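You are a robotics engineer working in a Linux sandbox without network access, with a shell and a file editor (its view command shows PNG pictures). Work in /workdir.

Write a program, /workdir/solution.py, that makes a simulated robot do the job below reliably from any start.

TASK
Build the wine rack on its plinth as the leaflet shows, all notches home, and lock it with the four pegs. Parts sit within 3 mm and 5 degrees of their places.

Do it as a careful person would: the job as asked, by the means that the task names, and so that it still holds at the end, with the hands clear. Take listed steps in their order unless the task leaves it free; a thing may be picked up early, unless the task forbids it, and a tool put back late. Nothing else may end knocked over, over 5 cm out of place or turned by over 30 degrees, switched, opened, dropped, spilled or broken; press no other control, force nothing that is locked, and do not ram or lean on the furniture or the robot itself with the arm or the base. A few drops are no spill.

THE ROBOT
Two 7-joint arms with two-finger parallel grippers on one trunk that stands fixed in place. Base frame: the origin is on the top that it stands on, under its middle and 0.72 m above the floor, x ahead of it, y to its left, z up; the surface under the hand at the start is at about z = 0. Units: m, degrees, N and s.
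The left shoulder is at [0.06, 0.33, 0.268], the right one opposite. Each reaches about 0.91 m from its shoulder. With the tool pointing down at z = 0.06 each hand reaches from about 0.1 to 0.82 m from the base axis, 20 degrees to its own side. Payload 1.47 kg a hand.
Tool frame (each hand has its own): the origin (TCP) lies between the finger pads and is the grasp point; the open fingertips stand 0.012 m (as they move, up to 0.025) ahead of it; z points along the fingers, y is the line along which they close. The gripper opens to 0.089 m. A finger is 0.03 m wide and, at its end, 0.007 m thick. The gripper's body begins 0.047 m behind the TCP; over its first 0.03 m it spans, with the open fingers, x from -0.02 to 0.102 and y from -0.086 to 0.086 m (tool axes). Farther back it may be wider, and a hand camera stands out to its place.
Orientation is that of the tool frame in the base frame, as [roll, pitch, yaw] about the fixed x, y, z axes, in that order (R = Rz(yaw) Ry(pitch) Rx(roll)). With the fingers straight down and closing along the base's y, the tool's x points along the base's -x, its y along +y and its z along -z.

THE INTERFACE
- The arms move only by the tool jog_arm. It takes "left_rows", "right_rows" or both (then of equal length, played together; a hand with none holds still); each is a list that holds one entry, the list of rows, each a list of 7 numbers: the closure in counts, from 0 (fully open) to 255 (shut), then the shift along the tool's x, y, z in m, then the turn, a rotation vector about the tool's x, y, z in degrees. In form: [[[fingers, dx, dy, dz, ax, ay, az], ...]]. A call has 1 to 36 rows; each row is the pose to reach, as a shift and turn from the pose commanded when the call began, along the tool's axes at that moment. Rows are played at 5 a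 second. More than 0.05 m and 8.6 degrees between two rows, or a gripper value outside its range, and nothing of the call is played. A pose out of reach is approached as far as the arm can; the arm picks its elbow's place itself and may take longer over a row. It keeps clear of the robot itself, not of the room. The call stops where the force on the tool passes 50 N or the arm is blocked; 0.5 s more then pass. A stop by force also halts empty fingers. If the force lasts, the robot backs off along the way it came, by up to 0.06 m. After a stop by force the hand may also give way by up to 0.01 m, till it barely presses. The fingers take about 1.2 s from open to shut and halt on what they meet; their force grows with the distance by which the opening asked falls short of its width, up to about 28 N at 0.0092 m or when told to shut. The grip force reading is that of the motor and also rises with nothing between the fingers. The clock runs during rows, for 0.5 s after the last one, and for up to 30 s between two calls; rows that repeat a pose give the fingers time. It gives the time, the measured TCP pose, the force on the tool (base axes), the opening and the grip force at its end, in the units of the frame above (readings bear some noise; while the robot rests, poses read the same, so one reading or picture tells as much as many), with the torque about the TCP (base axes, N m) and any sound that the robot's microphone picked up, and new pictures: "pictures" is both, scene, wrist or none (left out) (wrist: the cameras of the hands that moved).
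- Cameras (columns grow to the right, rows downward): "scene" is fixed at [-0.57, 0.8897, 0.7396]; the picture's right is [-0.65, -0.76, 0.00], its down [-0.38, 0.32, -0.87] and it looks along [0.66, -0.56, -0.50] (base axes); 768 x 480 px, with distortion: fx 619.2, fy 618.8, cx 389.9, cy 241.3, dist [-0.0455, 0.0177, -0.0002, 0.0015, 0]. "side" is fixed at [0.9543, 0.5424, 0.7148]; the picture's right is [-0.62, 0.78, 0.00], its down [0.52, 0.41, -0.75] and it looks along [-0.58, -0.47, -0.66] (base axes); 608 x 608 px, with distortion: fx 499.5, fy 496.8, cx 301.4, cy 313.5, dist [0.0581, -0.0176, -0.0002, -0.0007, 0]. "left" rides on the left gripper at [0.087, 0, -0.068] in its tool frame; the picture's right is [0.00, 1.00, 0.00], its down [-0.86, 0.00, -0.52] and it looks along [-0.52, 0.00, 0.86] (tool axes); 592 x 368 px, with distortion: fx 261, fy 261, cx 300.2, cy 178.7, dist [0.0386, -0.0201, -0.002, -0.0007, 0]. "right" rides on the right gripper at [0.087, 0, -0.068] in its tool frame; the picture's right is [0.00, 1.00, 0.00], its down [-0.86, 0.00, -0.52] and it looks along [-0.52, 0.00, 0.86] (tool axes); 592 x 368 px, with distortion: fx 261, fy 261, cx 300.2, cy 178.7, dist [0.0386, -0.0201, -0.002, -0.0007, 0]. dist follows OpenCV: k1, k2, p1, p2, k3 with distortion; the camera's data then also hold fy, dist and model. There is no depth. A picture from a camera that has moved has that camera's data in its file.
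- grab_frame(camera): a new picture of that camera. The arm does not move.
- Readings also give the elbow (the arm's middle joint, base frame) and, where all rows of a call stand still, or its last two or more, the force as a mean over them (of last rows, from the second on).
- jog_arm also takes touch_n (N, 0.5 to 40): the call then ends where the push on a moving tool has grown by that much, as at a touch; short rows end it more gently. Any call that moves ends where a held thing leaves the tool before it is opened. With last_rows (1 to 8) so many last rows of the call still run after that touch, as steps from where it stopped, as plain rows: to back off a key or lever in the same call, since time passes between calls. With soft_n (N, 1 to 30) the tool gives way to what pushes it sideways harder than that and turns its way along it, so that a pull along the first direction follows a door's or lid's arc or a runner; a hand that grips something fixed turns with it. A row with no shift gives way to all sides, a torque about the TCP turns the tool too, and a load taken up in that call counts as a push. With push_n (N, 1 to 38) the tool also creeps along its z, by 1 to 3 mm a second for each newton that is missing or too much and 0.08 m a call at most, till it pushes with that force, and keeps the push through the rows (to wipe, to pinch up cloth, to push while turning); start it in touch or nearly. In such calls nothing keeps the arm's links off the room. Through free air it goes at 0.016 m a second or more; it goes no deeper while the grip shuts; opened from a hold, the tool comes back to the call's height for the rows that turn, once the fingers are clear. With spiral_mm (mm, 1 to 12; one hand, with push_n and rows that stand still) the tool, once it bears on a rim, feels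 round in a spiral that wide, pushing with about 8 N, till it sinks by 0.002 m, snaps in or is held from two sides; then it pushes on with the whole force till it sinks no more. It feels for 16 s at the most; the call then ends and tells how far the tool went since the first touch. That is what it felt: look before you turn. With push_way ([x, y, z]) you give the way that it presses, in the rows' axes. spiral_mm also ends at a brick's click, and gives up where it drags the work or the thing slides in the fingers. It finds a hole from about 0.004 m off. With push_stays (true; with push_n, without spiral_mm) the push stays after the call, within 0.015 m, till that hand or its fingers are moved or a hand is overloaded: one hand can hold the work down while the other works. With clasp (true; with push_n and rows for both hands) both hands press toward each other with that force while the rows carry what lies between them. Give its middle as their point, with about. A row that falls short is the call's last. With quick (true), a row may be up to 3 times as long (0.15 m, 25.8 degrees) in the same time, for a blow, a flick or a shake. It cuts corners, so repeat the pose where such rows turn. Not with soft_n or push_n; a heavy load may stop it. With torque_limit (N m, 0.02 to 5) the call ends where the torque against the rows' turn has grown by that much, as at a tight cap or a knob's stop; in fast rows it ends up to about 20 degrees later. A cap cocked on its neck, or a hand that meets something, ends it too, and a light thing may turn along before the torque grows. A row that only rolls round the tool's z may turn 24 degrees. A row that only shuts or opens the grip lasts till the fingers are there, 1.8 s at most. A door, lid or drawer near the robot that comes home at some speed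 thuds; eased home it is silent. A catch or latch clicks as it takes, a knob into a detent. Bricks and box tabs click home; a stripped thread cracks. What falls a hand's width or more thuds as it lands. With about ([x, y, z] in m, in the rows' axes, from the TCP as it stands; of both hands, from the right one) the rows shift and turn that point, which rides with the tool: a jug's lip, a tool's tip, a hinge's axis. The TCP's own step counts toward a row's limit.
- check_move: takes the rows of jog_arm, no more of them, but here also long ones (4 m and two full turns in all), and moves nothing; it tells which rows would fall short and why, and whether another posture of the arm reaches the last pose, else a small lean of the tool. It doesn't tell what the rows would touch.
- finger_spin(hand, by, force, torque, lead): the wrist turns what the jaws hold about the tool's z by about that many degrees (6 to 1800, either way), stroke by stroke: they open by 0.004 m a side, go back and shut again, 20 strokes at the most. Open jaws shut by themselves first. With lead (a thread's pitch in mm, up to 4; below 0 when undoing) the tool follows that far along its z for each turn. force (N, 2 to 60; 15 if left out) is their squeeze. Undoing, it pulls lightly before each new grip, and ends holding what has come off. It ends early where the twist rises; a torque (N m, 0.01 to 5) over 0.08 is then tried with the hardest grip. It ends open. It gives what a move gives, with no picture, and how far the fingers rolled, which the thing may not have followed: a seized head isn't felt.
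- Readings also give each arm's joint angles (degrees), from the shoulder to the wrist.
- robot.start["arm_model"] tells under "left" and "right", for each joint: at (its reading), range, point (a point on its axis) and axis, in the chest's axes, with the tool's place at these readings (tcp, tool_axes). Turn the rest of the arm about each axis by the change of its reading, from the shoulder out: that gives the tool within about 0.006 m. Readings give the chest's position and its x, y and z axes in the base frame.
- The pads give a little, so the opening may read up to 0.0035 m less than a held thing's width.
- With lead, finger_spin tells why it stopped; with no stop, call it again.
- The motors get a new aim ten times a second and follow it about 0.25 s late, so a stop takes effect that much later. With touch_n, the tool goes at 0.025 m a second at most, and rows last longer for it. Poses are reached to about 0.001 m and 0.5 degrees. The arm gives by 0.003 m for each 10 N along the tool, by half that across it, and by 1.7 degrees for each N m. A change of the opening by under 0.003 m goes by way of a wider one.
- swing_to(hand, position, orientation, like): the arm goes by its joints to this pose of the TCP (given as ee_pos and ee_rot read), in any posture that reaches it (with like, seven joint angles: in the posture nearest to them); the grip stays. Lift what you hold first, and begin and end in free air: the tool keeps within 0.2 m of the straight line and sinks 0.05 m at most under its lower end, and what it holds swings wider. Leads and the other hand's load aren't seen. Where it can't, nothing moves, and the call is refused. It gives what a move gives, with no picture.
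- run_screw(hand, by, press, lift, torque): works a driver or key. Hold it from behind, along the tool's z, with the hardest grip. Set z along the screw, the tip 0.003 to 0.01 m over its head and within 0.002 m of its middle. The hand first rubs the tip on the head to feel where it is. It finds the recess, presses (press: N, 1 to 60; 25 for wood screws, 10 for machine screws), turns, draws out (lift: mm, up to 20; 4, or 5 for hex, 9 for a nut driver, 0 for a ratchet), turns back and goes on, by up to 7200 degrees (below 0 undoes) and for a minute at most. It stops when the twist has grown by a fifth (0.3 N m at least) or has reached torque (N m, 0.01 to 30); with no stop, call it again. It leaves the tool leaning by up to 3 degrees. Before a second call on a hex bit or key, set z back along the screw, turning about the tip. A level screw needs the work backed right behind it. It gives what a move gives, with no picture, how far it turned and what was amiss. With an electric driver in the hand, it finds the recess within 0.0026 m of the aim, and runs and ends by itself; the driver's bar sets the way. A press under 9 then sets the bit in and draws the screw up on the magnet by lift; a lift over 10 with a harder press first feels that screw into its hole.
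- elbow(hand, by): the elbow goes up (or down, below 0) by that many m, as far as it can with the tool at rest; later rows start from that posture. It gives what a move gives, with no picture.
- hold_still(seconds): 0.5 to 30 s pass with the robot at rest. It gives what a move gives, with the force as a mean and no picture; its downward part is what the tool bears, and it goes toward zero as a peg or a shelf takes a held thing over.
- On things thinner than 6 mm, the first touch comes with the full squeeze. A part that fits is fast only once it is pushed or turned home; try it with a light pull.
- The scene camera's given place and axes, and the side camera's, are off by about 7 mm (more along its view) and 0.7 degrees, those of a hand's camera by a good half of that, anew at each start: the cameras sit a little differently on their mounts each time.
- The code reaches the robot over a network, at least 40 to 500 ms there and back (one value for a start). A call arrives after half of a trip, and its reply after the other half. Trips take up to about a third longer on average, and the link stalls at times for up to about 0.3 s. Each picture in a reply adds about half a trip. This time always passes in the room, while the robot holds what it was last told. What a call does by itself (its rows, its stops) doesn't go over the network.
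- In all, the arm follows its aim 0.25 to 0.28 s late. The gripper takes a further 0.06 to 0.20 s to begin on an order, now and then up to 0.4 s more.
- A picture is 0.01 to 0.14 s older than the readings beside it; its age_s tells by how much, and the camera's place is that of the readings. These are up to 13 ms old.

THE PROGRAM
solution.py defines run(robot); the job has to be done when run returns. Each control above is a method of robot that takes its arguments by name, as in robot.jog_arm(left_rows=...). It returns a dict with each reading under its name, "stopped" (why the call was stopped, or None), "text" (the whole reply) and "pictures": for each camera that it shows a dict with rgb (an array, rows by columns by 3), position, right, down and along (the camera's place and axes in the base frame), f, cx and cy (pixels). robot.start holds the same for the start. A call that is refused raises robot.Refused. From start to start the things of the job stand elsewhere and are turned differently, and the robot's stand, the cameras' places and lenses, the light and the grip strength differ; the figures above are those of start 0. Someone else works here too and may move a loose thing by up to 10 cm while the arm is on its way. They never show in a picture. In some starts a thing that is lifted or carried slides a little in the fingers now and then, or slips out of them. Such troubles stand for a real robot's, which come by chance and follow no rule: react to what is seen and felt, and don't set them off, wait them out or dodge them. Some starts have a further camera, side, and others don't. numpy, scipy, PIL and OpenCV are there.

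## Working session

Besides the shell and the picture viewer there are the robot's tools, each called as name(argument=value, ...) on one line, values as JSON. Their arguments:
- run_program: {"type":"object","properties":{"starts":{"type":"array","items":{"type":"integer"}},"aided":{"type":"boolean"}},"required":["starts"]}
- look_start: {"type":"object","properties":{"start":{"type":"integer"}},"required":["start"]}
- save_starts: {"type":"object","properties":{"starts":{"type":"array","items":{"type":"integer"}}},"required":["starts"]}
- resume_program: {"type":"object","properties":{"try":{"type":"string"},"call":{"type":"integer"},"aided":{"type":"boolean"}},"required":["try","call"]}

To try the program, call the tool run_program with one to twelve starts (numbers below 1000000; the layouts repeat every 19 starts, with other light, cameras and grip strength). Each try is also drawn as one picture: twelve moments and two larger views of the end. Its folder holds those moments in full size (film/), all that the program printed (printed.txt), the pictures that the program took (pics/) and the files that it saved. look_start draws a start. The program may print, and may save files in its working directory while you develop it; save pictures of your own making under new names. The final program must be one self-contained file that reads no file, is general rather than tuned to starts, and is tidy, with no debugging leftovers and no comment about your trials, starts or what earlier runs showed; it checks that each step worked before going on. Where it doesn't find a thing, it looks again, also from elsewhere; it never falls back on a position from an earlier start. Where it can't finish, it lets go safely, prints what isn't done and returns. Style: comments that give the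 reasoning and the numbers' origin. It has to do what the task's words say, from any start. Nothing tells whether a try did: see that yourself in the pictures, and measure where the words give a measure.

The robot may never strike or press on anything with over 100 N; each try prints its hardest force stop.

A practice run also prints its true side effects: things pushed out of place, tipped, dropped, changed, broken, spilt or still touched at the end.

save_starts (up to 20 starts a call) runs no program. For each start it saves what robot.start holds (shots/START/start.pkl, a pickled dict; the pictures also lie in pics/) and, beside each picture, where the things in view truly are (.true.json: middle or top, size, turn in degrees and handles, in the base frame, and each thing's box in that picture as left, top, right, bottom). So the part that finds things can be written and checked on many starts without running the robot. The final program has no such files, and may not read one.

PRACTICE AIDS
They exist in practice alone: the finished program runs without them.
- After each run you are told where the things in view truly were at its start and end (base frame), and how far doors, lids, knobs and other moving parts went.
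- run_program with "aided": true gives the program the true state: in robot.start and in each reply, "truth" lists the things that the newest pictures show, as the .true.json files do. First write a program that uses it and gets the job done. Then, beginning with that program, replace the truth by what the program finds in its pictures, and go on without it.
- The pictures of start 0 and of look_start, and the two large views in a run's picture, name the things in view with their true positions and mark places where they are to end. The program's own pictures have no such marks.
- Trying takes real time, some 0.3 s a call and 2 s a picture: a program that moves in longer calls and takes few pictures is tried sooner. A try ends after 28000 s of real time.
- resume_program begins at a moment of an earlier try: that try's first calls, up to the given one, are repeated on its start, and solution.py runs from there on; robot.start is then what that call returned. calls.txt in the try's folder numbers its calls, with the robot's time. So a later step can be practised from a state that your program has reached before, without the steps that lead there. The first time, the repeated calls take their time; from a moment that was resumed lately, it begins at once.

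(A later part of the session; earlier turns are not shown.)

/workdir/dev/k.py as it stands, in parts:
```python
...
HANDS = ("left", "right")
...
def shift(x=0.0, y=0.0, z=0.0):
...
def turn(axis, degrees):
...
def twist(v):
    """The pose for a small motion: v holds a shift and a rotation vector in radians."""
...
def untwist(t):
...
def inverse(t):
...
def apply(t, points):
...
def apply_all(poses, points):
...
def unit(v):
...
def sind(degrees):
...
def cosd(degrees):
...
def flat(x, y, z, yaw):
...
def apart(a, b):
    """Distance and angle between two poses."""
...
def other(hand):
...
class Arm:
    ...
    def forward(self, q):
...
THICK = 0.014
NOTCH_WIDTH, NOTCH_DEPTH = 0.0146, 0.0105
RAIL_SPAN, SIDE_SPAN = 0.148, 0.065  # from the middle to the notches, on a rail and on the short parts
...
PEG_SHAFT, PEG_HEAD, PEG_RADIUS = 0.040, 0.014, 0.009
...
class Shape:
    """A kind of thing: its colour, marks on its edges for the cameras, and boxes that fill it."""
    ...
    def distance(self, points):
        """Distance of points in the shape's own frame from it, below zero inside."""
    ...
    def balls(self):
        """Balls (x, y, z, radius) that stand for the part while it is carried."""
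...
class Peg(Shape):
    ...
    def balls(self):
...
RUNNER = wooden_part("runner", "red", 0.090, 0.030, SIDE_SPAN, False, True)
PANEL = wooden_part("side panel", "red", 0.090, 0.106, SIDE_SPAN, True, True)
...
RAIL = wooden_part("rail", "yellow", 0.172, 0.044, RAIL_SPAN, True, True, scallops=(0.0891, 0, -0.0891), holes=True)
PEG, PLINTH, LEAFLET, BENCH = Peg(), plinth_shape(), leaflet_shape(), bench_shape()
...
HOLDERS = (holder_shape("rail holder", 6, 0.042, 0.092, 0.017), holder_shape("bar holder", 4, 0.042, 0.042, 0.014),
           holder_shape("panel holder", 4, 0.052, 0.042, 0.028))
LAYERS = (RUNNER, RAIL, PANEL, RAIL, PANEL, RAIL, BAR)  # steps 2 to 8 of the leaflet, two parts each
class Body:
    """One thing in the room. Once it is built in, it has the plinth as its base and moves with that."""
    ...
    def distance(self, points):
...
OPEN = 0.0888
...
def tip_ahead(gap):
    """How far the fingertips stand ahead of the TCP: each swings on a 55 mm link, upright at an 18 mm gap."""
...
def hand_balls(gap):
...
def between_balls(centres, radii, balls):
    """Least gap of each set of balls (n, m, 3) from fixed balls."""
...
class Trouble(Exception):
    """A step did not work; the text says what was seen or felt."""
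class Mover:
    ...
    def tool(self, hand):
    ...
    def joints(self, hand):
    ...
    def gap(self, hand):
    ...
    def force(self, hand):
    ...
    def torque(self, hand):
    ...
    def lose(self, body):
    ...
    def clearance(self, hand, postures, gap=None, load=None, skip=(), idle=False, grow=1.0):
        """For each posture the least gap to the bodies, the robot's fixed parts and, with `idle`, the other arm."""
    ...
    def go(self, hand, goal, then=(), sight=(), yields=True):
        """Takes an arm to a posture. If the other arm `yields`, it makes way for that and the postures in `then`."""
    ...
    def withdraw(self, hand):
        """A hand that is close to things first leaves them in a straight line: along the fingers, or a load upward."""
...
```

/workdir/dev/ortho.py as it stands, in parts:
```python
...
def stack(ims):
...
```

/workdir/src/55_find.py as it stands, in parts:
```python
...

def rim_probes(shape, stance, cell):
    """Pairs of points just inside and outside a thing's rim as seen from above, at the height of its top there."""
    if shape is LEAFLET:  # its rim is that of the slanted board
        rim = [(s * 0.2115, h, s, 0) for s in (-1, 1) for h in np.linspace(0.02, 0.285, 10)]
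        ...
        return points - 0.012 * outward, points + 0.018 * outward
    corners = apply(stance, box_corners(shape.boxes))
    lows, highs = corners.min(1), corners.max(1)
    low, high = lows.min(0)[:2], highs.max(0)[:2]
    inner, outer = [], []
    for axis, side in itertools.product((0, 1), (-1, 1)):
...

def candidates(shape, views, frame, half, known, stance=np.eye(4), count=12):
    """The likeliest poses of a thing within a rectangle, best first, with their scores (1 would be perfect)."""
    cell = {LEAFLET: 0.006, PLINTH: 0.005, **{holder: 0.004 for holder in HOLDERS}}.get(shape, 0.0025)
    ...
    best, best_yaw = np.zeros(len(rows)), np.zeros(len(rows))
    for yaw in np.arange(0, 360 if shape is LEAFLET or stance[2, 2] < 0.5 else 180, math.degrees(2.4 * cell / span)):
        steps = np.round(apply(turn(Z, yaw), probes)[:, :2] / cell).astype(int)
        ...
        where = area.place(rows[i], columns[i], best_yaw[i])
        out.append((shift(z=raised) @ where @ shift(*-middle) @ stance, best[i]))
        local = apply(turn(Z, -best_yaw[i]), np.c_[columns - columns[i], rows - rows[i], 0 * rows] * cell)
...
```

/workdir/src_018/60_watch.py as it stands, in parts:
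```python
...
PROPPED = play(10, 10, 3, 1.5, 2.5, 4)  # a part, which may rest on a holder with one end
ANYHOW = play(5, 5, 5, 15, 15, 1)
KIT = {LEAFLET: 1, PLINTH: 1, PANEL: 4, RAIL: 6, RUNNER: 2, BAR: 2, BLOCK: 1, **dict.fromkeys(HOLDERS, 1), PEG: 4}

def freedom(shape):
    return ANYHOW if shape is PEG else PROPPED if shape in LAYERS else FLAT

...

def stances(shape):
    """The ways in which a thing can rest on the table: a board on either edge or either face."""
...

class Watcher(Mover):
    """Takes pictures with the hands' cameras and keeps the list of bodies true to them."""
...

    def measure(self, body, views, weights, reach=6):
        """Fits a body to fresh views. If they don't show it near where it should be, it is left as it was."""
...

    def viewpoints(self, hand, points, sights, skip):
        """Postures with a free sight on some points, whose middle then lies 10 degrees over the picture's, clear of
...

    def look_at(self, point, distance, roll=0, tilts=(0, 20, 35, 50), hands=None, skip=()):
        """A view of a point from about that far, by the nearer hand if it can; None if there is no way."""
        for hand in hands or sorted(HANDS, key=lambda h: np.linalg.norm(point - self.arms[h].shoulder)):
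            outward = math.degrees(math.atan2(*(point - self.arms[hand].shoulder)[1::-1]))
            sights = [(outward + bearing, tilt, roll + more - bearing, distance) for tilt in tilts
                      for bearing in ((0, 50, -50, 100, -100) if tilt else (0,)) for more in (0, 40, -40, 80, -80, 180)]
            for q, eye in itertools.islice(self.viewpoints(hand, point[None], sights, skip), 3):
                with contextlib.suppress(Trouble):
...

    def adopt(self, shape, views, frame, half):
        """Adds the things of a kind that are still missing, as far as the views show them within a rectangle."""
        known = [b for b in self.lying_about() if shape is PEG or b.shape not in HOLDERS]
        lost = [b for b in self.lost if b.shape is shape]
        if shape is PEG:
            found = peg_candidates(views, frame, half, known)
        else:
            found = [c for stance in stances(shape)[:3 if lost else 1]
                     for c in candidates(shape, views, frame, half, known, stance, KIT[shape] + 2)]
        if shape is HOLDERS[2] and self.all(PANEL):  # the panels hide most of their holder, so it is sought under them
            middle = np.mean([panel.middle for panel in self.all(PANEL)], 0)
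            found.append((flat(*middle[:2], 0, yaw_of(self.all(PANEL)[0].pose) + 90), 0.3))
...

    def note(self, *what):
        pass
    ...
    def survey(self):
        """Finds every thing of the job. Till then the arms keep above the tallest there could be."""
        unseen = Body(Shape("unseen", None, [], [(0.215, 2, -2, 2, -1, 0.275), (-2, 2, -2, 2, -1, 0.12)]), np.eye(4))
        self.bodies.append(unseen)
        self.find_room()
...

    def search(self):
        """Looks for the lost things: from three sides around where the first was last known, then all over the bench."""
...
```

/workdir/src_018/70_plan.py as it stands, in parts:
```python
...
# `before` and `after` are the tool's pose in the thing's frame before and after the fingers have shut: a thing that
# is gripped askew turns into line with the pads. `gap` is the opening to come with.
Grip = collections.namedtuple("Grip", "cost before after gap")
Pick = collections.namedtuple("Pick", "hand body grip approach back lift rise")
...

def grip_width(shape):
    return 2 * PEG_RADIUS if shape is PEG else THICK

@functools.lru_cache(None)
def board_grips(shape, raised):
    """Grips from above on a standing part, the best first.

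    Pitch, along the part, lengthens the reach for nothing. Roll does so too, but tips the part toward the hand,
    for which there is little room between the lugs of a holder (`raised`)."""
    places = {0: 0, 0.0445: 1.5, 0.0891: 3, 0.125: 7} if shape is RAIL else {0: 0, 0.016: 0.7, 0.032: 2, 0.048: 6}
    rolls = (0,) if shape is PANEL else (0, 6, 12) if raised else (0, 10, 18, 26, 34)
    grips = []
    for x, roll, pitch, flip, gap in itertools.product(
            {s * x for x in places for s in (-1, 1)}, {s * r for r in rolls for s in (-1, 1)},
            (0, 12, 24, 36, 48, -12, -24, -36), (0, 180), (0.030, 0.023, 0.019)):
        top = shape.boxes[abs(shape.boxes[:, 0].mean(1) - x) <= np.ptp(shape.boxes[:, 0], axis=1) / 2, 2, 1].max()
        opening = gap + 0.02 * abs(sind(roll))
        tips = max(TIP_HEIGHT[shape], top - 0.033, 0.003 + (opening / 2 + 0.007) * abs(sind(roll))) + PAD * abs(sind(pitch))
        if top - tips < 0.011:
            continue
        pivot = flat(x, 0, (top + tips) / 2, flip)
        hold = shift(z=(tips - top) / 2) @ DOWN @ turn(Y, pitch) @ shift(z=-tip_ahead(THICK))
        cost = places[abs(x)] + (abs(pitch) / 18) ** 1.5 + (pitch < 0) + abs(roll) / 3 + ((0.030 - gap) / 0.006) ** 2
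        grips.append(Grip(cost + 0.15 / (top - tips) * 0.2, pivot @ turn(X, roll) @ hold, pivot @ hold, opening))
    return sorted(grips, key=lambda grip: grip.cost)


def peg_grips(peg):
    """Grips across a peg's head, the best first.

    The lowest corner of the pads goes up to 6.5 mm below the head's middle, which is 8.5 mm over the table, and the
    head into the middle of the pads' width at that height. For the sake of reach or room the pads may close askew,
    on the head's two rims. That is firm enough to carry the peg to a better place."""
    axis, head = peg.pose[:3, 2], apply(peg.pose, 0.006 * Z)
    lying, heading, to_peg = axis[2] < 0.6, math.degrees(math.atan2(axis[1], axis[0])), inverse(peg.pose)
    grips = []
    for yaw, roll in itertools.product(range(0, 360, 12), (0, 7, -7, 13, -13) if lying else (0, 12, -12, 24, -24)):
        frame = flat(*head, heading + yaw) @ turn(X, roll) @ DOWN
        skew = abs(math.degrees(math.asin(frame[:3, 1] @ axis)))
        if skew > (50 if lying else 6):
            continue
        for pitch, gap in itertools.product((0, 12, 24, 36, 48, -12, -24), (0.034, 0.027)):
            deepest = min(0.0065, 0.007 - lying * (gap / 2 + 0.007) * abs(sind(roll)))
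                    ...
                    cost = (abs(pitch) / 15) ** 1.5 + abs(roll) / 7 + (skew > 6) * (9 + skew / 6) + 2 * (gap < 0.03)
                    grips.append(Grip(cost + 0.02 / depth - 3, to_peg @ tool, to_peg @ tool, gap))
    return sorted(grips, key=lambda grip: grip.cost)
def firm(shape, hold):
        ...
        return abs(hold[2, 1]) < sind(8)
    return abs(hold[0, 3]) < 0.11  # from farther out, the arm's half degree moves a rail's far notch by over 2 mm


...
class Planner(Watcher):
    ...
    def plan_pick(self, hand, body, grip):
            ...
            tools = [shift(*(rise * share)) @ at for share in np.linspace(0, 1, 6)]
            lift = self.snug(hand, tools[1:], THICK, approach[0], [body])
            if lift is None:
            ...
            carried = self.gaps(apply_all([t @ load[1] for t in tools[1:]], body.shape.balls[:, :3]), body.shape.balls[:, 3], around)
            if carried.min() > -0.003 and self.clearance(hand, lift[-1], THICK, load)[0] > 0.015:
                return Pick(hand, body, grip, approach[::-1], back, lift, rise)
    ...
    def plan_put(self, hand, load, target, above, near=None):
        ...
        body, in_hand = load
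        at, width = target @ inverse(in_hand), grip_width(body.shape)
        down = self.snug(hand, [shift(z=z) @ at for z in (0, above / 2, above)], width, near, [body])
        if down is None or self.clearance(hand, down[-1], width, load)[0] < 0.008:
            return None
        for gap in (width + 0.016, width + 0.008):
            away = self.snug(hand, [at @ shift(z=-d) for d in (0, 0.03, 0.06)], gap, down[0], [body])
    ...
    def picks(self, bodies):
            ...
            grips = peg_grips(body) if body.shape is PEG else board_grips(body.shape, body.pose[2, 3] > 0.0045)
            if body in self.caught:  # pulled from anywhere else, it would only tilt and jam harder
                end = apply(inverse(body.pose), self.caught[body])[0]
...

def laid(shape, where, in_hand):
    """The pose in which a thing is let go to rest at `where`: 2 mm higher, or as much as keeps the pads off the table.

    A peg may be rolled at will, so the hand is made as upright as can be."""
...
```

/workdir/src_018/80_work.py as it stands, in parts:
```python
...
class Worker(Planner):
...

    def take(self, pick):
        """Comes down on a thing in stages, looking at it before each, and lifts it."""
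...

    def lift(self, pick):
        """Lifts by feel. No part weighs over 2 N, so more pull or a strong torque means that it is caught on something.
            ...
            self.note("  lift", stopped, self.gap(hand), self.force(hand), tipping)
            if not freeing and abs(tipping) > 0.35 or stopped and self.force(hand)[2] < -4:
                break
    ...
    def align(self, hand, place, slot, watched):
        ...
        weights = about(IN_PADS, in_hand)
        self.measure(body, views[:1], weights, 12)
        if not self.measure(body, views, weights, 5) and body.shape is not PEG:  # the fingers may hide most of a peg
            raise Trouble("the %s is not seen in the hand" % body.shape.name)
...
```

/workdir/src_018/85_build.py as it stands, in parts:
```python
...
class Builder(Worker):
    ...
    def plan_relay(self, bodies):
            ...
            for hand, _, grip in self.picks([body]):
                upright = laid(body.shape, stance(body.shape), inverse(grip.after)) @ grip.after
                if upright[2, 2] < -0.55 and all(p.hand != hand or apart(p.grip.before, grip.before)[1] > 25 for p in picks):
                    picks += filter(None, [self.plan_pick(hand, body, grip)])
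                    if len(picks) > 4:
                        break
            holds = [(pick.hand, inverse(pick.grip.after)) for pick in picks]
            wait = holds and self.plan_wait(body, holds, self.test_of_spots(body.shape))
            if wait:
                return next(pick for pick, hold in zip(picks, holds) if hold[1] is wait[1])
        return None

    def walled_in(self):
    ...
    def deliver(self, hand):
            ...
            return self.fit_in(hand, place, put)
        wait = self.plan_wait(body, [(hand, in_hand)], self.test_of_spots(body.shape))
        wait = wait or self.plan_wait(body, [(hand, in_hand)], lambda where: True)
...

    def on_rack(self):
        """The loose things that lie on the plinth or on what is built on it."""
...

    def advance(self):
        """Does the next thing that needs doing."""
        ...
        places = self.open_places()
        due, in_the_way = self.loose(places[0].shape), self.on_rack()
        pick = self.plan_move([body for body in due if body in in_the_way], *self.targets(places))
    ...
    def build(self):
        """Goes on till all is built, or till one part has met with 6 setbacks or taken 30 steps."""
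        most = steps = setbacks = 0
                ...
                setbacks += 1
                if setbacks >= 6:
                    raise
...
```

View /workdir/v/a.png

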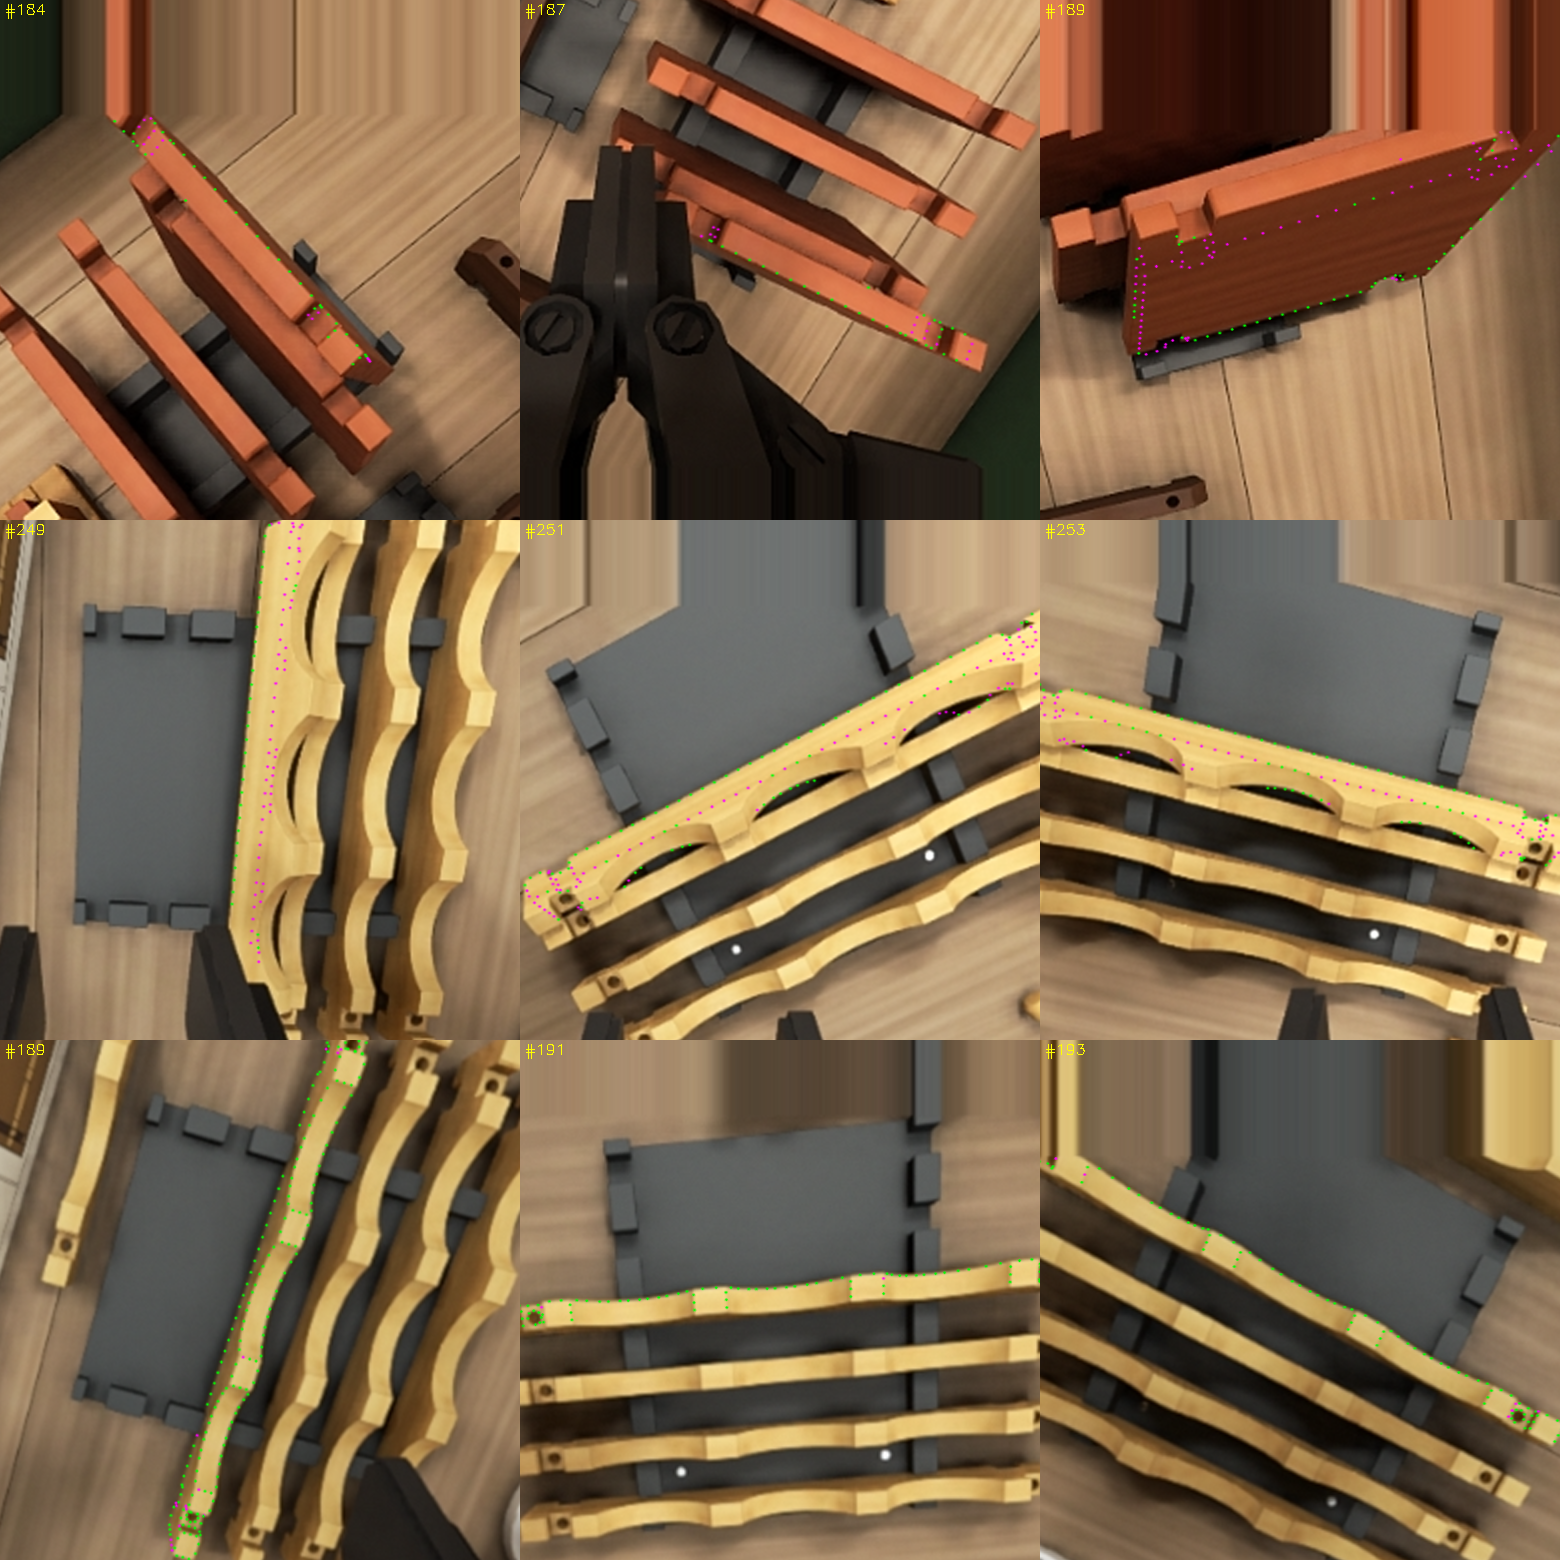

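```bash
cd /workdir && cat > /tmp/e.py <<'E'
import sys; sys.path.insert(0,'/workdir/dev')
from sub import *
between('55_find.py','    volume = np.pad(volume, 1','def find_bench','''    volume = np.pad(volume, 1, constant_values=-4)
    for body in known:  # nothing can be inside another thing
        relation = inverse(body.pose) @ area.frame @ shift(*[-area.cell] * 3)
        ends = apply(inverse(relation), box_corners(body.shape.bounds[None])[0])[:, ::-1] / area.cell
        block = tuple(map(slice, *np.clip([ends.min(0), ends.max(0) + 1], 0, volume.shape).astype(int)))
        if body.shape in KIT and body.shape is not LEAFLET:
            volume[block][body.shape.distance(apply(relation, np.mgrid[block].T[..., ::-1] * area.cell)).T < 0] = -4
    hot = np.argwhere(volume > 0.25)[:, ::-1] * area.cell
    if len(hot) < 100:
        return []
    probes = random.uniform(shape.low, shape.high, (600, 3))
    probes = probes[shape.distance(probes) < 0][:250] - shape.middle

    def score(centres, turns):
        cells = (centres[:, None] + probes @ turns.transpose(0, 2, 1)) / area.cell + 0.5
        return volume.take(np.ravel_multi_index(cells.astype(int).T[::-1], volume.shape, "clip")).mean(0)

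    a, b = hot[random.integers(len(hot), size=(2, 40000))]
    pairs = np.flatnonzero(abs(np.linalg.norm(b - a, axis=1) / shape.high[0] - 1.2) < 0.8)[:6000]
    along = unit(b - a)[pairs]
    across = unit(np.cross(along, random.normal(size=along.shape)))
    centres, turns = (a + b)[pairs] / 2, np.stack([along, across, np.cross(along, across)], -1)
    scores = score(centres, turns)
    for number in range(90):  # ever fewer poses take ever smaller steps, in the ways that the shape leaves unsure
        keep = np.argsort(-scores)[:max(300, int(2000 * 0.94 ** number))]
        centres, turns, scores = centres[keep], turns[keep], scores[keep]
        steps = random.normal(size=(len(keep), 6)) * (random.random((len(keep), 6)) < 0.4) * 0.98 ** number
        steps *= np.r_[0.02, 0.005, 0.008, 0.012 / shape.high[2], 0.02 / shape.high[0], 0.008 / shape.high[0]]
        trial = centres + np.einsum("nij,nj->ni", turns, steps[:, :3]), turns @ Rotation.from_rotvec(steps[:, 3:]).as_matrix()
        found = score(*trial)
        better = found > scores
        centres[better], turns[better], scores[better] = trial[0][better], trial[1][better], found[better]
    out, taken = [], np.empty((0, len(probes), 3))
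    for i in np.argsort(-scores):
        where = area.frame @ pose(centres[i] - area.cell, turns[i])
        if len(out) < 40 and (np.linalg.norm(taken - apply(where, probes), axis=2).mean(1) > 0.005).all():
            taken = np.vstack([taken, apply_all([where, where @ turn(Z, 180)], probes)])  # both ends are alike
            out.append((where @ shift(*-shape.middle), scores[i]))
    return out


''')
E
python3 /tmp/e.py && dev/build.sh dev/x_common.py dev/x_build.py && cat > dev/t_tumble.py <<'E'
import sys,time; sys.path.insert(0,'/workdir/dev')
from tr import *
ims=[]
for run,n,lo,hi in (('018_start13',182,183,189),('018_start17',245,246,253),('018_start15',185,186,193)):
    w=cp(run,n); ns=[m for m in sorted(pic_files('runs/'+run)) if lo<=m<=hi][:3]; vs=loadrun('runs/'+run,ns)
    sh=w.lost[0].shape; t=time.process_time()
    c=tumbled_candidates(sh,vs,w.bench.pose,(0.66,0.42),[b for b in w.bodies if b.shape.colour],w.random); print(run,ns,len(c),time.process_time()-t)
    res=[]
    for i,(T,s) in enumerate(c):
        b=Body(sh,T); m=fit({b:(T,play(8,8,8,8,4,4))},vs,w.visible(),9)[b]; res.append((m.share,b,'%d %s %.2f %s %.2f %d %.2f'%(i,desc(T),s,desc(b.pose),*m)))
    res.sort(key=lambda r:-r[0]); print(*[r[2] for r in res[:6]],sep='\n'); print(time.process_time()-t)
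    b=res[0][1]
    ims+=[crop(v,b.middle,130,2,[b],w.visible()+[b]) for v in vs]
sheet(ims[:6],3)
E
rm -f v/a.png; python3 dev/t_tumble.py
```

```text
018_start13 [184, 187, 189] 40 1.937291865
11 (506.8 -233.7 26.4 | -20.13 -5.35 2.29) 0.59 (501.3 -235.6 28.6 | -23.47 0.05 0.16) 0.70 229 0.63
15 (500.3 -236.5 20.5 | 20.77 -3.23 -179.07) 0.58 (501.2 -235.6 28.6 | 23.48 -0.10 -179.84) 0.70 229 0.63
30 (498.4 -231.9 28.7 | 19.75 -4.74 179.70) 0.57 (501.1 -235.6 28.7 | 23.49 -0.11 -179.85) 0.68 232 0.60
33 (518.1 -237.5 13.4 | -19.68 -6.19 2.79) 0.57 (512.4 -234.8 16.2 | -21.00 -3.28 1.16) 0.48 225 0.37
17 (533.2 -236.1 16.9 | 20.94 12.53 -172.99) 0.58 (530.4 -234.0 16.1 | 20.99 12.40 -175.52) 0.48 173 0.31
9 (526.6 -203.9 103.6 | -159.37 -0.67 -179.39) 0.59 (522.1 -200.1 106.1 | -160.99 -1.96 179.68) 0.47 236 0.27
3.0041126470000004
018_start17 [249, 251, 253] 40 1.9205247009999997
22 (338.1 138.3 22.4 | 12.50 -2.62 -89.50) 0.83 (341.3 139.0 20.5 | 31.86 -0.17 -89.89) 0.70 587 0.68
36 (337.4 144.3 15.6 | 13.39 -7.23 -89.91) 0.82 (341.3 139.0 20.4 | 31.85 -0.18 -89.90) 0.70 589 0.68
23 (338.3 147.0 14.8 | 16.11 -4.09 -89.19) 0.83 (341.3 139.0 20.5 | 31.83 -0.17 -89.90) 0.70 588 0.68
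25 (337.8 141.9 12.8 | 9.35 -3.13 -90.48) 0.83 (341.3 138.9 20.5 | 31.84 -0.16 -89.90) 0.70 587 0.68
7 (338.1 144.0 17.0 | -13.01 0.44 91.19) 0.85 (341.3 139.0 20.5 | -31.84 0.17 90.10) 0.70 590 0.68
21 (335.4 142.1 21.4 | 10.90 -0.70 -88.63) 0.83 (341.3 139.0 20.5 | 31.85 -0.16 -89.90) 0.70 589 0.68
3.1077102859999997
018_start15 [189, 191, 193] 40 1.78565372
4 (352.9 243.9 10.8 | -9.57 -2.27 89.99) 0.84 (349.5 240.9 5.0 | 0.48 0.01 89.71) 0.78 458 0.70
23 (350.4 233.2 19.3 | -0.09 -4.56 90.55) 0.76 (349.5 240.9 5.0 | 0.58 0.02 89.73) 0.78 417 0.69
31 (348.8 240.7 26.8 | -0.53 2.82 89.74) 0.72 (349.5 240.9 5.0 | 0.61 0.03 89.72) 0.78 419 0.69
13 (346.4 240.4 18.1 | -7.24 2.24 -89.96) 0.81 (349.5 240.9 5.0 | -0.60 -0.02 -90.28) 0.77 419 0.69
5 (351.2 238.9 7.9 | -1.05 -1.67 89.98) 0.83 (349.5 240.9 5.0 | 0.60 0.03 89.72) 0.77 421 0.70
1 (351.3 243.4 8.7 | -3.71 0.85 89.95) 0.85 (349.5 240.9 4.9 | 0.65 0.03 89.72) 0.77 421 0.70
2.987949823
```

```bash
cd /workdir && cat > /tmp/e.py <<'E'
import sys; sys.path.insert(0,'/workdir/dev')
from sub import *
# ---- find: no stances any more
between('55_find.py','def rim_probes','    if shape is LEAFLET:  #','''def rim_probes(shape, cell):
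    """Pairs of points just inside and outside a thing's rim as seen from above, at the height of its top there."""
''')
sub('55_find.py','''    corners = apply(stance, box_corners(shape.boxes))
    lows, highs = corners.min(1), corners.max(1)
    low, high = lows.min(0)[:2], highs.max(0)[:2]
''','''    lows, highs, low, high = shape.boxes[..., 0], shape.boxes[..., 1], shape.low[:2], shape.high[:2]
''')
sub('55_find.py','''def candidates(shape, views, frame, half, known, stance=np.eye(4), count=12):
    """The likeliest poses of a thing within''','''def upright_candidates(shape, views, frame, half, known, count):
    """The likeliest poses of an upright thing within''')
sub('55_find.py','''rim_probes(shape, stance, cell)
    middle = apply(stance, shape.middle) * (1, 1, 0)''','''rim_probes(shape, cell)
    middle = shape.middle * (1, 1, 0)''')
sub('55_find.py','360 if shape is LEAFLET or stance[2, 2] < 0.5 else 180','360 if shape is LEAFLET else 180')
sub('55_find.py','shift(*-middle) @ stance, best[i]','shift(*-middle), best[i]')
# ---- watch
between('60_watch.py','def stances(shape)','class Watcher','''def out_of_bounds(*boxes):
    """A body that no picture shows, to keep the arms off places where unknown things may be."""
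    return Body(Shape("unseen", None, [], boxes), np.eye(4))


''')
sub('60_watch.py','''ANYHOW = play(5, 5, 5, 15, 15, 1)
''','''ROLLED = play(5, 5, 5, 15, 15, 1)  # a peg
ANYHOW = play(8, 8, 8, 8, 4, 4)  # a part that has fallen
''')
sub('60_watch.py','return ANYHOW if shape is PEG','return ROLLED if shape is PEG')
between('60_watch.py','    def measure(self, body','    def viewpoints','''    def best_fit(self, body, starts, views, weights, reach):
        """Fits a body from several poses, till one fit is plainly right, and leaves it at the best."""
        best = None
        for start in starts:
            body.pose = start
            match = fit({body: (start, weights)}, views, self.visible(), reach)[body]
            merit = match.share + 0.3 * match.weakest - 8 / (match.count + 1)  # a few marks find edges anywhere
            if best is None or merit > best[0]:
                best = merit, match, body.pose
            if match.share > 0.66 and match.weakest > 0.55 and match.count > 50:
                break
        _, match, body.pose = best
        return match

    def measure(self, body, views, weights, reach=6, guesses=0):
        """Fits a body to fresh views. If they don't show it near where it should be, it is left as it was.

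        If it may be farther off than the fit's reach, so many guesses are tried, within three times its play."""
        before = body.pose
        offsets = self.random.uniform(-3, 3, (guesses, 6)) @ np.linalg.inv(np.linalg.cholesky(weights))
        match = self.best_fit(body, [before] + [before @ twist(v) for v in offsets], views, weights, reach)
        self.note("  measure", body.shape.name, *match, inverse(before) @ body.pose)
        seen = match.share > 0.42 and match.weakest > 0.25 and match.count >= 15  # a good fit has 0.6 and 0.45
        if not seen:
            body.pose = before
        return seen

''')
sub('60_watch.py','''    def look_at(self, point, distance, roll=0, tilts=(0, 20, 35, 50), hands=None, skip=()):
        """A view of a point from about that far, by the nearer hand if it can; None if there is no way."""
        for hand in hands or sorted(HANDS, key=lambda h: np.linalg.norm(point - self.arms[h].shoulder)):
            outward = math.degrees(math.atan2(*(point - self.arms[hand].shoulder)[1::-1]))
            sights = [(outward + bearing, tilt, roll + more - bearing, distance) for tilt in tilts
                      for bearing in ((0, 50, -50, 100, -100) if tilt else (0,)) for more in (0, 40, -40, 80, -80, 180)]
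''','''    def look_at(self, point, distance, roll=0, tilts=(0, 20, 35, 50), hands=None, skip=(), headings=None):
        """A view of a point from about that far, by the nearer hand if it can; None if there is no way."""
        for hand in hands or sorted(HANDS, key=lambda h: np.linalg.norm(point - self.arms[h].shoulder)):
            outward = math.degrees(math.atan2(*(point - self.arms[hand].shoulder)[1::-1]))
            bearings = np.subtract(headings, outward) if headings else (0, 50, -50, 100, -100)
            sights = [(outward + bearing, tilt, roll + more - bearing, distance) for tilt in tilts
                      for bearing in (bearings if tilt else (0,)) for more in (0, 40, -40, 80, -80, 180)]
''')
between('60_watch.py','    def adopt(self','        if shape is HOLDERS[2]','''    def adopt(self, shape, views, frame, half):
        """Adds the things of a kind that are still missing, as far as the views show them within a rectangle."""
        known = [b for b in self.lying_about() if shape is PEG or b.shape not in HOLDERS]
        lost = [b for b in self.lost if b.shape is shape]
        if shape is PEG:
            found = peg_candidates(views, frame, half, known)
        elif shape in LAYERS and lost:
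            found = self.find_tumbled(shape, views, frame, half)
        else:
            found = upright_candidates(shape, views, frame, half, known, KIT[shape] + 2)
''')
sub('60_watch.py','''    def note(self, *what):''','''    def find_tumbled(self, shape, views, frame, half):
        """A list of the best pose for one more part of a kind and its score, if its edges bear that out."""
        found = tumbled_candidates(shape, views, frame, half, self.visible() + [self.bench], self.random)
        starts = [where for where, score in found if score > 0.1]
        if not starts:
            return []
        body = Body(shape, starts[0])
        match = self.best_fit(body, starts, views, ANYHOW, 9)
        self.note("tumbled", shape.name, len(starts), found[0][1], *match, body.pose)
        if shape is PANEL and body.pose[2, 2] < 0:  # it has no top or bottom
            body.pose = body.pose @ shift(z=shape.high[2]) @ turn(X, 180)
        return [(body.pose, match.share)] * int(match.share > 0.55 and match.weakest > 0.4)  # wrong ones get 0.5

    def note(self, *what):''')
sub('60_watch.py','''        unseen = Body(Shape("unseen", None, [], [(0.215, 2, -2, 2, -1, 0.275), (-2, 2, -2, 2, -1, 0.12)]), np.eye(4))
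''','''        unseen = out_of_bounds((0.215, 2, -2, 2, -1, 0.275), (-2, 2, -2, 2, -1, 0.12))
''')
between('60_watch.py','    def search(self)',None,'''    def look_around(self, point):
        """Views of a place from above and from four sides. Returns whether any could be had."""
        views = [self.look_at(point, 0.38, skip=self.visible())]
        for heading in (0, 90, 180, 270):
            views.append(self.look_at(point, 0.36, 0, (38, 25), skip=self.visible(), headings=[heading + a for a in (0, 25, -25)]))
        return [view for view in views if view]

    def take_stock(self):
        """Finds what is lost in the latest views, and what else they show to have moved. Returns what was found."""
        found = []
        for number in range(6):
            missing = list(self.lost)
            for shape in {body.shape: None for body in missing}:
                self.adopt(shape, self.views, self.bench.pose, (0.65, 0.39))
            found += [body for body in missing if body not in self.lost]
            if number and self.lost == missing:
                break
            self.review()
        return found

    def search(self):
        """Looks for the lost things: around where they were last known, then all over the bench, and closely where
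        they turn up. Meanwhile the arms keep above a standing panel's height."""
        for hand in HANDS:
            self.withdraw(hand)
            if not self.held[hand] and self.clearance(hand, self.joints(hand), OPEN, idle=True)[0] > 0.005:
                self.step(hand, gap=OPEN)  # out of the picture's middle
        unseen = out_of_bounds((-2, 2, -2, 2, -1, 0.11))
        self.bodies.append(unseen)
        self.views, found, visited, scans = [], [], [], 0
        try:
            while len(visited) < 5:
                places = [body.middle * (1, 1, 0) + 0.03 * Z for body in self.lost + found]
                places = [place for place in places if all(np.linalg.norm(place - seen) > 0.14 for seen in visited)]
                if places:
                    visited.append(places[0])
                    self.look_around(places[0])
                elif self.lost and scans < 3:
                    self.scan(scans)
                    scans += 1
                else:
                    break
                found += self.take_stock()
        finally:
            self.bodies.remove(unseen)
        if self.lost:
            raise Trouble("not found again: " + ", ".join(body.shape.name for body in self.lost))
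''')
sub('60_watch.py','"""Views of a place from above and from four sides. Returns whether any could be had."""','"""Views of a place from above and from four sides, as far as the arms reach."""')

# ---- plan
sub('70_plan.py','''`gap` is the opening to come with.
Grip = collections.namedtuple("Grip", "cost before after gap")''','''`gap` is the opening to come with, `width` that on the thing.
Grip = collections.namedtuple("Grip", "cost before after gap width")''')
between('70_plan.py','def grip_width','@functools.lru_cache(None)','''def top_at(shape, x):
    return shape.boxes[abs(shape.boxes[:, 0].mean(1) - x) <= np.ptp(shape.boxes[:, 0], axis=1) / 2, 2, 1].max()


''')
sub('70_plan.py','''        top = shape.boxes[abs(shape.boxes[:, 0].mean(1) - x) <= np.ptp(shape.boxes[:, 0], axis=1) / 2, 2, 1].max()
        opening = gap + 0.02 * abs(sind(roll))
''','''        top, opening = top_at(shape, x), gap + 0.02 * abs(sind(roll))
''')
sub('70_plan.py','pivot @ hold, opening))','pivot @ hold, opening, THICK))')
sub('70_plan.py','to_peg @ tool, to_peg @ tool, gap))','to_peg @ tool, to_peg @ tool, gap, 2 * PEG_RADIUS))')
sub('70_plan.py','def peg_grips(peg):','''@functools.lru_cache(None)
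def odd_grips(shape):
    """Grips for when the usual ones find no room: on a part that leans or lies, or beside the partition."""
    half, height, grips = shape.high[0], shape.high[2], []
    lug = half - (RAIL_SPAN if shape is RAIL else SIDE_SPAN) - NOTCH_WIDTH / 2

    def add(cost, point, inward, closing, width, spare, depth, pitches, aside=0.0, rolls=(0,)):
        """The fingers come `inward` at a point of the surface, till their lowest corner is at `depth`."""
        frame = pose(point, np.c_[np.cross(closing, inward), closing, inward]) @ shift(z=depth / 2)
        for pitch, roll, flip in itertools.product(pitches, rolls, (0, 180)):
            hold = shift(aside, 0, depth / 2 - PAD * abs(sind(pitch))) @ turn(Y, pitch) @ flat(0, 0, -tip_ahead(width), flip)
            grips.append(Grip(cost + abs(pitch) / 12 + abs(roll) / 4 + 0.05 / depth, frame @ turn(X, roll) @ hold, frame @ hold,
                              width + spare + 0.014 * abs(sind(roll)), width))

    for end, face in itertools.product((-1, 1), repeat=2):
        edge, inward = height * (face > 0), -face * Z
        for x in end * np.array((0, 0.0445, 0.0891, 0.132, 0.164) if shape is RAIL else (0, 0.022, 0.044, 0.078)):
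            top, lever = top_at(shape, x), 60 * abs(x)
            for depth, spare in itertools.product((0.026, 0.016, 0.009), (0.014, 0.006)):  # across the thickness
                add(12 + lever + 0.03 / spare, (x, 0, top * (face > 0)), inward, Y, THICK, spare, depth, (0, 20, -20, 40, -40))
            if shape is not PANEL and abs(x) < half - 0.035:  # across the height; a pad's edges meet a scallop 3 mm up
                top += 0.003 * (top < height)
                for spare in (0.016, 0.008):
                    add(18 + abs(lever - 3) + 0.03 / spare, (x, face * THICK / 2, top / 2), -face * Y, Z, top, spare, 0.011,
                        (0, 15, -15, 30, -30), rolls=(0, 15, -15))
        for depth in (0.026, 0.012):  # across the thickness, from an end
            add(24, (end * half, 0, height / 2 + face * max(height / 2 - 0.02, 0)), -end * X, Y, THICK, 0.01, depth, (0, 30, -30))
        if shape.distance(np.array([end * (half - lug - 0.005), 0, edge]) + 0.005 * inward) > 0:
            # A finger goes into a notch, and the two pinch the lug between that and the part's end.
            x = end * (half - lug / 2)
            for aside, pitch in itertools.product((0, 0.011, -0.011), (0, 15, -15, 30, -30)):
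                add(26 + 200 * abs(aside), (x, 0, edge), inward, X, lug, 0.0055, 0.0088 + 0.006 * abs(sind(pitch)), [pitch], aside)
            for side, pitch in itertools.product((-1, 1), (0, 18, -10)):
                add(28, (x, side * THICK / 2, edge), -side * Y, face * side * -X, lug, 0.0055, 0.0105, [pitch],
                    0.0062 + 0.01 * max(sind(pitch), 0))
    return grips


def peg_grips(peg):''')
sub('70_plan.py','''    return abs(hold[0, 3]) < 0.11  # from farther out, the arm's half degree moves a rail's far notch by over 2 mm
''','''    # From farther out, the arm's half degree moves a rail's far notch by over 2 mm. A lug bears only the lightest part.
    return from_above(shape, hold) and abs(hold[0, 3]) < 0.11 and (shape is RUNNER or abs(hold[1, 1]) > 0.7)


def from_above(shape, hold):
    """Whether the hand is over a thing when that is put down as it should rest."""
    return (laid(shape, stance(shape), inverse(hold)) @ hold)[2, 2] < -0.55


def tumbled(body):
    """Whether a part does something other than stand on the table or in a holder."""
    return body.shape in LAYERS and (body.pose[2, 2] < cosd(6) or body.pose[2, 3] > 0.014)
''')
sub('70_plan.py','lift = self.snug(hand, tools[1:], THICK, approach[0], [body])','lift = self.snug(hand, tools[1:], grip.width, approach[0], [body])')
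sub('70_plan.py','self.clearance(hand, lift[-1], THICK, load)[0]','self.clearance(hand, lift[-1], grip.width, load)[0]')
sub('70_plan.py','''        at, width = target @ inverse(in_hand), grip_width(body.shape)
''','''        at, by_lug = target @ inverse(in_hand), body.shape is not PEG and abs(in_hand[1, 0]) > 0.7
        width = 0.018 if by_lug or body.shape is PEG else THICK
''')
sub('70_plan.py','for gap in (width + 0.016, width + 0.008):','for gap in (width + 0.006,) if by_lug else (width + 0.016, width + 0.008):')
sub('70_plan.py','''            if body in self.caught:  #''','''            if body.shape is RUNNER or tumbled(body):
                grips = [g for g in grips + odd_grips(body.shape) if body.pose[2, :3] @ g.before[:3, 2] < -0.3]
            if body in self.caught:  #''')
sub('70_plan.py','''

def laid(shape''','''
    def plan_handover(self, hand, load):
        """Where in the air the other hand can take a part from this one by a usual grip, or None.

        Gives the postures with which this hand then backs off, the other's grip, and its postures on the way in."""
        body, taker, hold = load[0], other(hand), inverse(load[1])
        giving, taking = hand_balls(0.04), hand_balls(0.03)
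        giving, options = np.c_[apply(hold, giving[:, :3]), giving[:, 3]], []
        for grip in board_grips(body.shape, False):
            if grip.gap == 0.03 and firm(body.shape, grip.after):
                centres = apply_all([grip.after @ shift(z=-d) for d in (0, 0.04)], taking[:, :3])
                tips, rest = (between_balls(centres[:, part], taking[part, 3], giving).min() for part in (taking[:, 3] < 0.01, taking[:, 3] >= 0.01))
                if tips > 0.015 and rest > 0.035:
                    options.append((grip.cost - 100 * min(rest, 0.07), grip))
        # Low down and off the rack, so that nothing comes to harm should the part fall.
        points = np.array(list(itertools.product((0.3, 0.38, 0.46, 0.54), (0, 0.1, -0.1, 0.2, -0.2), (0.1, 0.17, 0.25, 0.33, 0.42))))
        points = points[(abs(apply(inverse(self.bench.pose), points)[:, :2]) < (0.55, 0.3)).all(1)]
        merit = points[:, 2] + 0.3 * abs(points[:, 1]) + np.maximum(0.15 - self.plinth.distance(points * (1, 1, 0)), 0)
        for point in points[np.argsort(merit)]:
            for _, grip in sorted(options, key=lambda option: option[0])[:6]:
                tilts = [turn(X, tilt) for tilt in range(0, 360, 15)]
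                tilt = min(tilts, key=lambda t: max((t @ hold)[2, 2], (t @ grip.after)[2, 2]))  # both hands point down
                for yaw in range(0, 360, 30):
                    where = flat(*point, yaw) @ tilt @ shift(*-(hold + grip.after)[:3, 3] / 2)
                    out = self.snug(hand, [where @ hold @ shift(z=-d) for d in (0, 0.045, 0.09)], 0.04, skip=[body])
                    if out is None or strain(out[0]) > 2 or self.clearance(hand, out[0], 0.04, load)[0] < 0.025:
                        continue
                    back = self.snug(taker, [where @ grip.after @ shift(z=-d) for d in (0, 0.045, 0.09)], grip.gap, skip=[body])
                    if back is None or strain(back[0]) > 2 or self.clearance(taker, back, grip.gap, skip=[body]).min() < 0.025:
                        continue
                    (mine, radii, on_arm), (theirs, _, _) = self.balls(hand, out, 0.04), self.balls(taker, back, 0.04)
                    pairs = ((mine, theirs[0]), (theirs, mine[0]))
                    if all(between_balls(a[:, :on_arm], radii[:on_arm], np.c_[b, radii]).min() > 0.05 for a, b in pairs):
                        return out, grip, back[::-1]
        return None


def laid(shape''')

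# ---- work
between('80_work.py','    def take(self, pick)','    def lift(self','''    def grasp(self, hand, body, grip, weights, guesses=0):
        """Comes in on a thing in stages, looking at it before each, and shuts the fingers on it."""
        self.views, giver = [], other(hand)
        for distances, options in (((0.05,), {"pace": 0.015}), ((0.018, 0), {"pace": 0.005, "touch_n": 5})):
            self.look(hand)
            if not self.measure(body, self.views, weights, 9, guesses):
                raise Trouble("the %s is not where it was" % body)
            if self.held[giver]:
                self.held[giver] = body, inverse(self.tool(giver)) @ body.pose
            at = body.pose @ grip.before
            stopped = self.creep(hand, at, -at[:3, 2], distances, **options)
        self.note("  down", stopped, inverse(at) @ self.tool(hand), self.force(hand))
        if apart(at, self.tool(hand))[0] > 0.003:
            self.shunned.append((hand, self.joints(hand)))
            raise Trouble("the fingers did not get to the %s: %s" % (body, stopped))
        self.step(hand, gap=0, rest=1)
        miss = untwist(inverse(at) @ self.tool(hand))
        self.note("  shut", self.gap(hand), self.last[hand + "_grip_force"], twist(miss), self.force(hand))
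        if abs(self.gap(hand) - grip.width) > 0.005:
            self.shunned.append((hand, self.joints(hand)))
            self.step(hand, gap=grip.gap, rest=1)
            raise Trouble("the fingers did not shut on the %s" % body)
        # The pads bring the thing into their middle plane; within that plane it stays where it was.
        self.held[hand], self.views = (body, inverse(grip.after @ twist(miss * (1, 0, 1, 0, 1, 0)))), []

    def ready(self, hand, gap):
        """Gives an empty hand an opening, where there is room for that."""
        self.withdraw(hand)
        if abs(self.gap(hand) - gap) > 0.002:
            self.step(hand, gap=gap)

    def take(self, pick):
        hand, body, grip = pick[:3]
        self.note("take", hand, body, grip.cost, grip.before, grip.gap, body.pose)
        self.ready(hand, grip.gap)
        self.go(hand, pick.approach[0], then=[*pick.approach, *pick.lift])
        try:
            self.grasp(hand, body, grip, resting(body))
        except Trouble:
            self.lose(body)
            raise
        self.lift(pick)

    def hand_over(self, hand, out, grip, approach):
        """Holds a part out, has the other hand take it, and backs off."""
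        body, taker = self.held[hand][0], other(hand)
        self.note("hand over", hand, out[0], approach[0], grip.after)
        self.ready(taker, grip.gap)
        self.go(hand, out[0], then=out)
        self.go(taker, approach[0], yields=False)
        try:
            self.grasp(taker, body, grip, play(4, 4, 4, 4, 3, 3), 40)
        except Trouble:
            self.shunned.append((taker, approach[0]))
            self.line(taker, self.arms[taker].forward(approach[0])[0], pace=0.015)
            raise
        self.held[hand] = None
        self.step(hand, gap=self.gap(hand) + 0.008, rest=1)
        self.note("  given", self.force(hand), self.force(taker), self.torque(taker))
        self.step(hand, shift(z=-0.09), pace=0.015)

''')
sub('80_work.py','or stopped and self.force(hand)[2] < -4:','or stopped not in (None, "out of reach"):')
sub('80_work.py','''        self.measure(body, views[:1], weights, 12)
        if not self.measure(body, views, weights, 5)''','''        self.measure(body, views[:1], about(IN_PADS / 3, in_hand), 12, 30 * (body.shape is not PEG))
        if not self.measure(body, views, weights, 5)''')

# ---- build
sub('85_build.py','''                upright = laid(body.shape, stance(body.shape), inverse(grip.after)) @ grip.after
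                if upright[2, 2] < -0.55 and all(p.hand != hand or apart(p.grip.before, grip.before)[1] > 25 for p in picks):
                    picks += filter(None, [self.plan_pick(hand, body, grip)])
                    if len(picks) > 4:
                        break
            holds = [(pick.hand, inverse(pick.grip.after)) for pick in picks]
            wait = holds and self.plan_wait(body, holds, self.test_of_spots(body.shape))
            if wait:
                return next(pick for pick, hold in zip(picks, holds) if hold[1] is wait[1])
        return None
''','''                fit_for = body.shape is not PEG or from_above(PEG, grip.after)
                if fit_for and all(p.hand != hand or apart(p.grip.before, grip.before)[1] > 25 for p in picks):
                    picks += filter(None, [self.plan_pick(hand, body, grip)])
                    if len(picks) > 4:
                        break
            holds = [(pick.hand, inverse(pick.grip.after)) for pick in picks]
            upright = [hold for hold in holds if from_above(body.shape, inverse(hold[1]))]
            wait = upright and self.plan_wait(body, upright, self.test_of_spots(body.shape))
            for pick, (hand, in_hand) in zip(picks, holds):
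                if in_hand is wait[1] if wait else body.shape is not PEG and self.plan_handover(hand, (body, in_hand)):
                    return pick
        return None
''')
between('85_build.py','        wait = self.plan_wait(body, [(hand, in_hand)], self.test','    def on_rack','''        upright = [(hand, in_hand)] * int(from_above(body.shape, inverse(in_hand)))
        wait = upright and self.plan_wait(body, upright, self.test_of_spots(body.shape))
        handover = not wait and body.shape is not PEG and self.plan_handover(hand, self.held[hand])
        if handover:
            return self.hand_over(hand, *handover)
        wait = wait or self.plan_wait(body, [(hand, in_hand)], lambda where: True)
        if wait is None:
            self.shunned = []
            raise Trouble("no place to put the %s down" % body.shape.name)
        return self.set_down(hand, *wait[2:])

''')
between('85_build.py','    def on_rack','    def advance','''    def in_the_way(self):
        """The loose things that have tumbled, and so may bear on others, or that lie on the plinth or the rack."""
        local = {body: apply(inverse(self.plinth.pose) @ body.pose, body.shape.balls[:, :3])
                 for shape in dict.fromkeys((*LAYERS, PEG)) for body in self.loose(shape)}
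        return [body for body, points in local.items() if tumbled(body) or (abs(points[:, :2]) < PLINTH.high[:2]).all(1).any()]

''')
sub('85_build.py','self.loose(places[0].shape), self.on_rack()','self.loose(places[0].shape), self.in_the_way()')
sub('85_build.py','6 setbacks','10 setbacks'); sub('85_build.py','setbacks >= 6','setbacks >= 10')
E
python3 /tmp/e.py && dev/build.sh dev/x_common.py dev/x_build.py && grep -n "grip_width" src/* ; python3 dev/sim_plan.py 10
```

```text
10 18 67s Ur2/28,22 Ur33 {30s}/48,43 Rr2/30,58 Rr2/29,41 Pr1/29,41 Pr1/30,46 Rr2/30,50 Rr2/29,35 Pr1/30,46 Pr1/30,50 Rr2/29,35 Rr2/29,35 Br2/29,35 Br2/30,46 gl0/30,38 gl1/30,38 gr1/40,60 gl4/31,48
```

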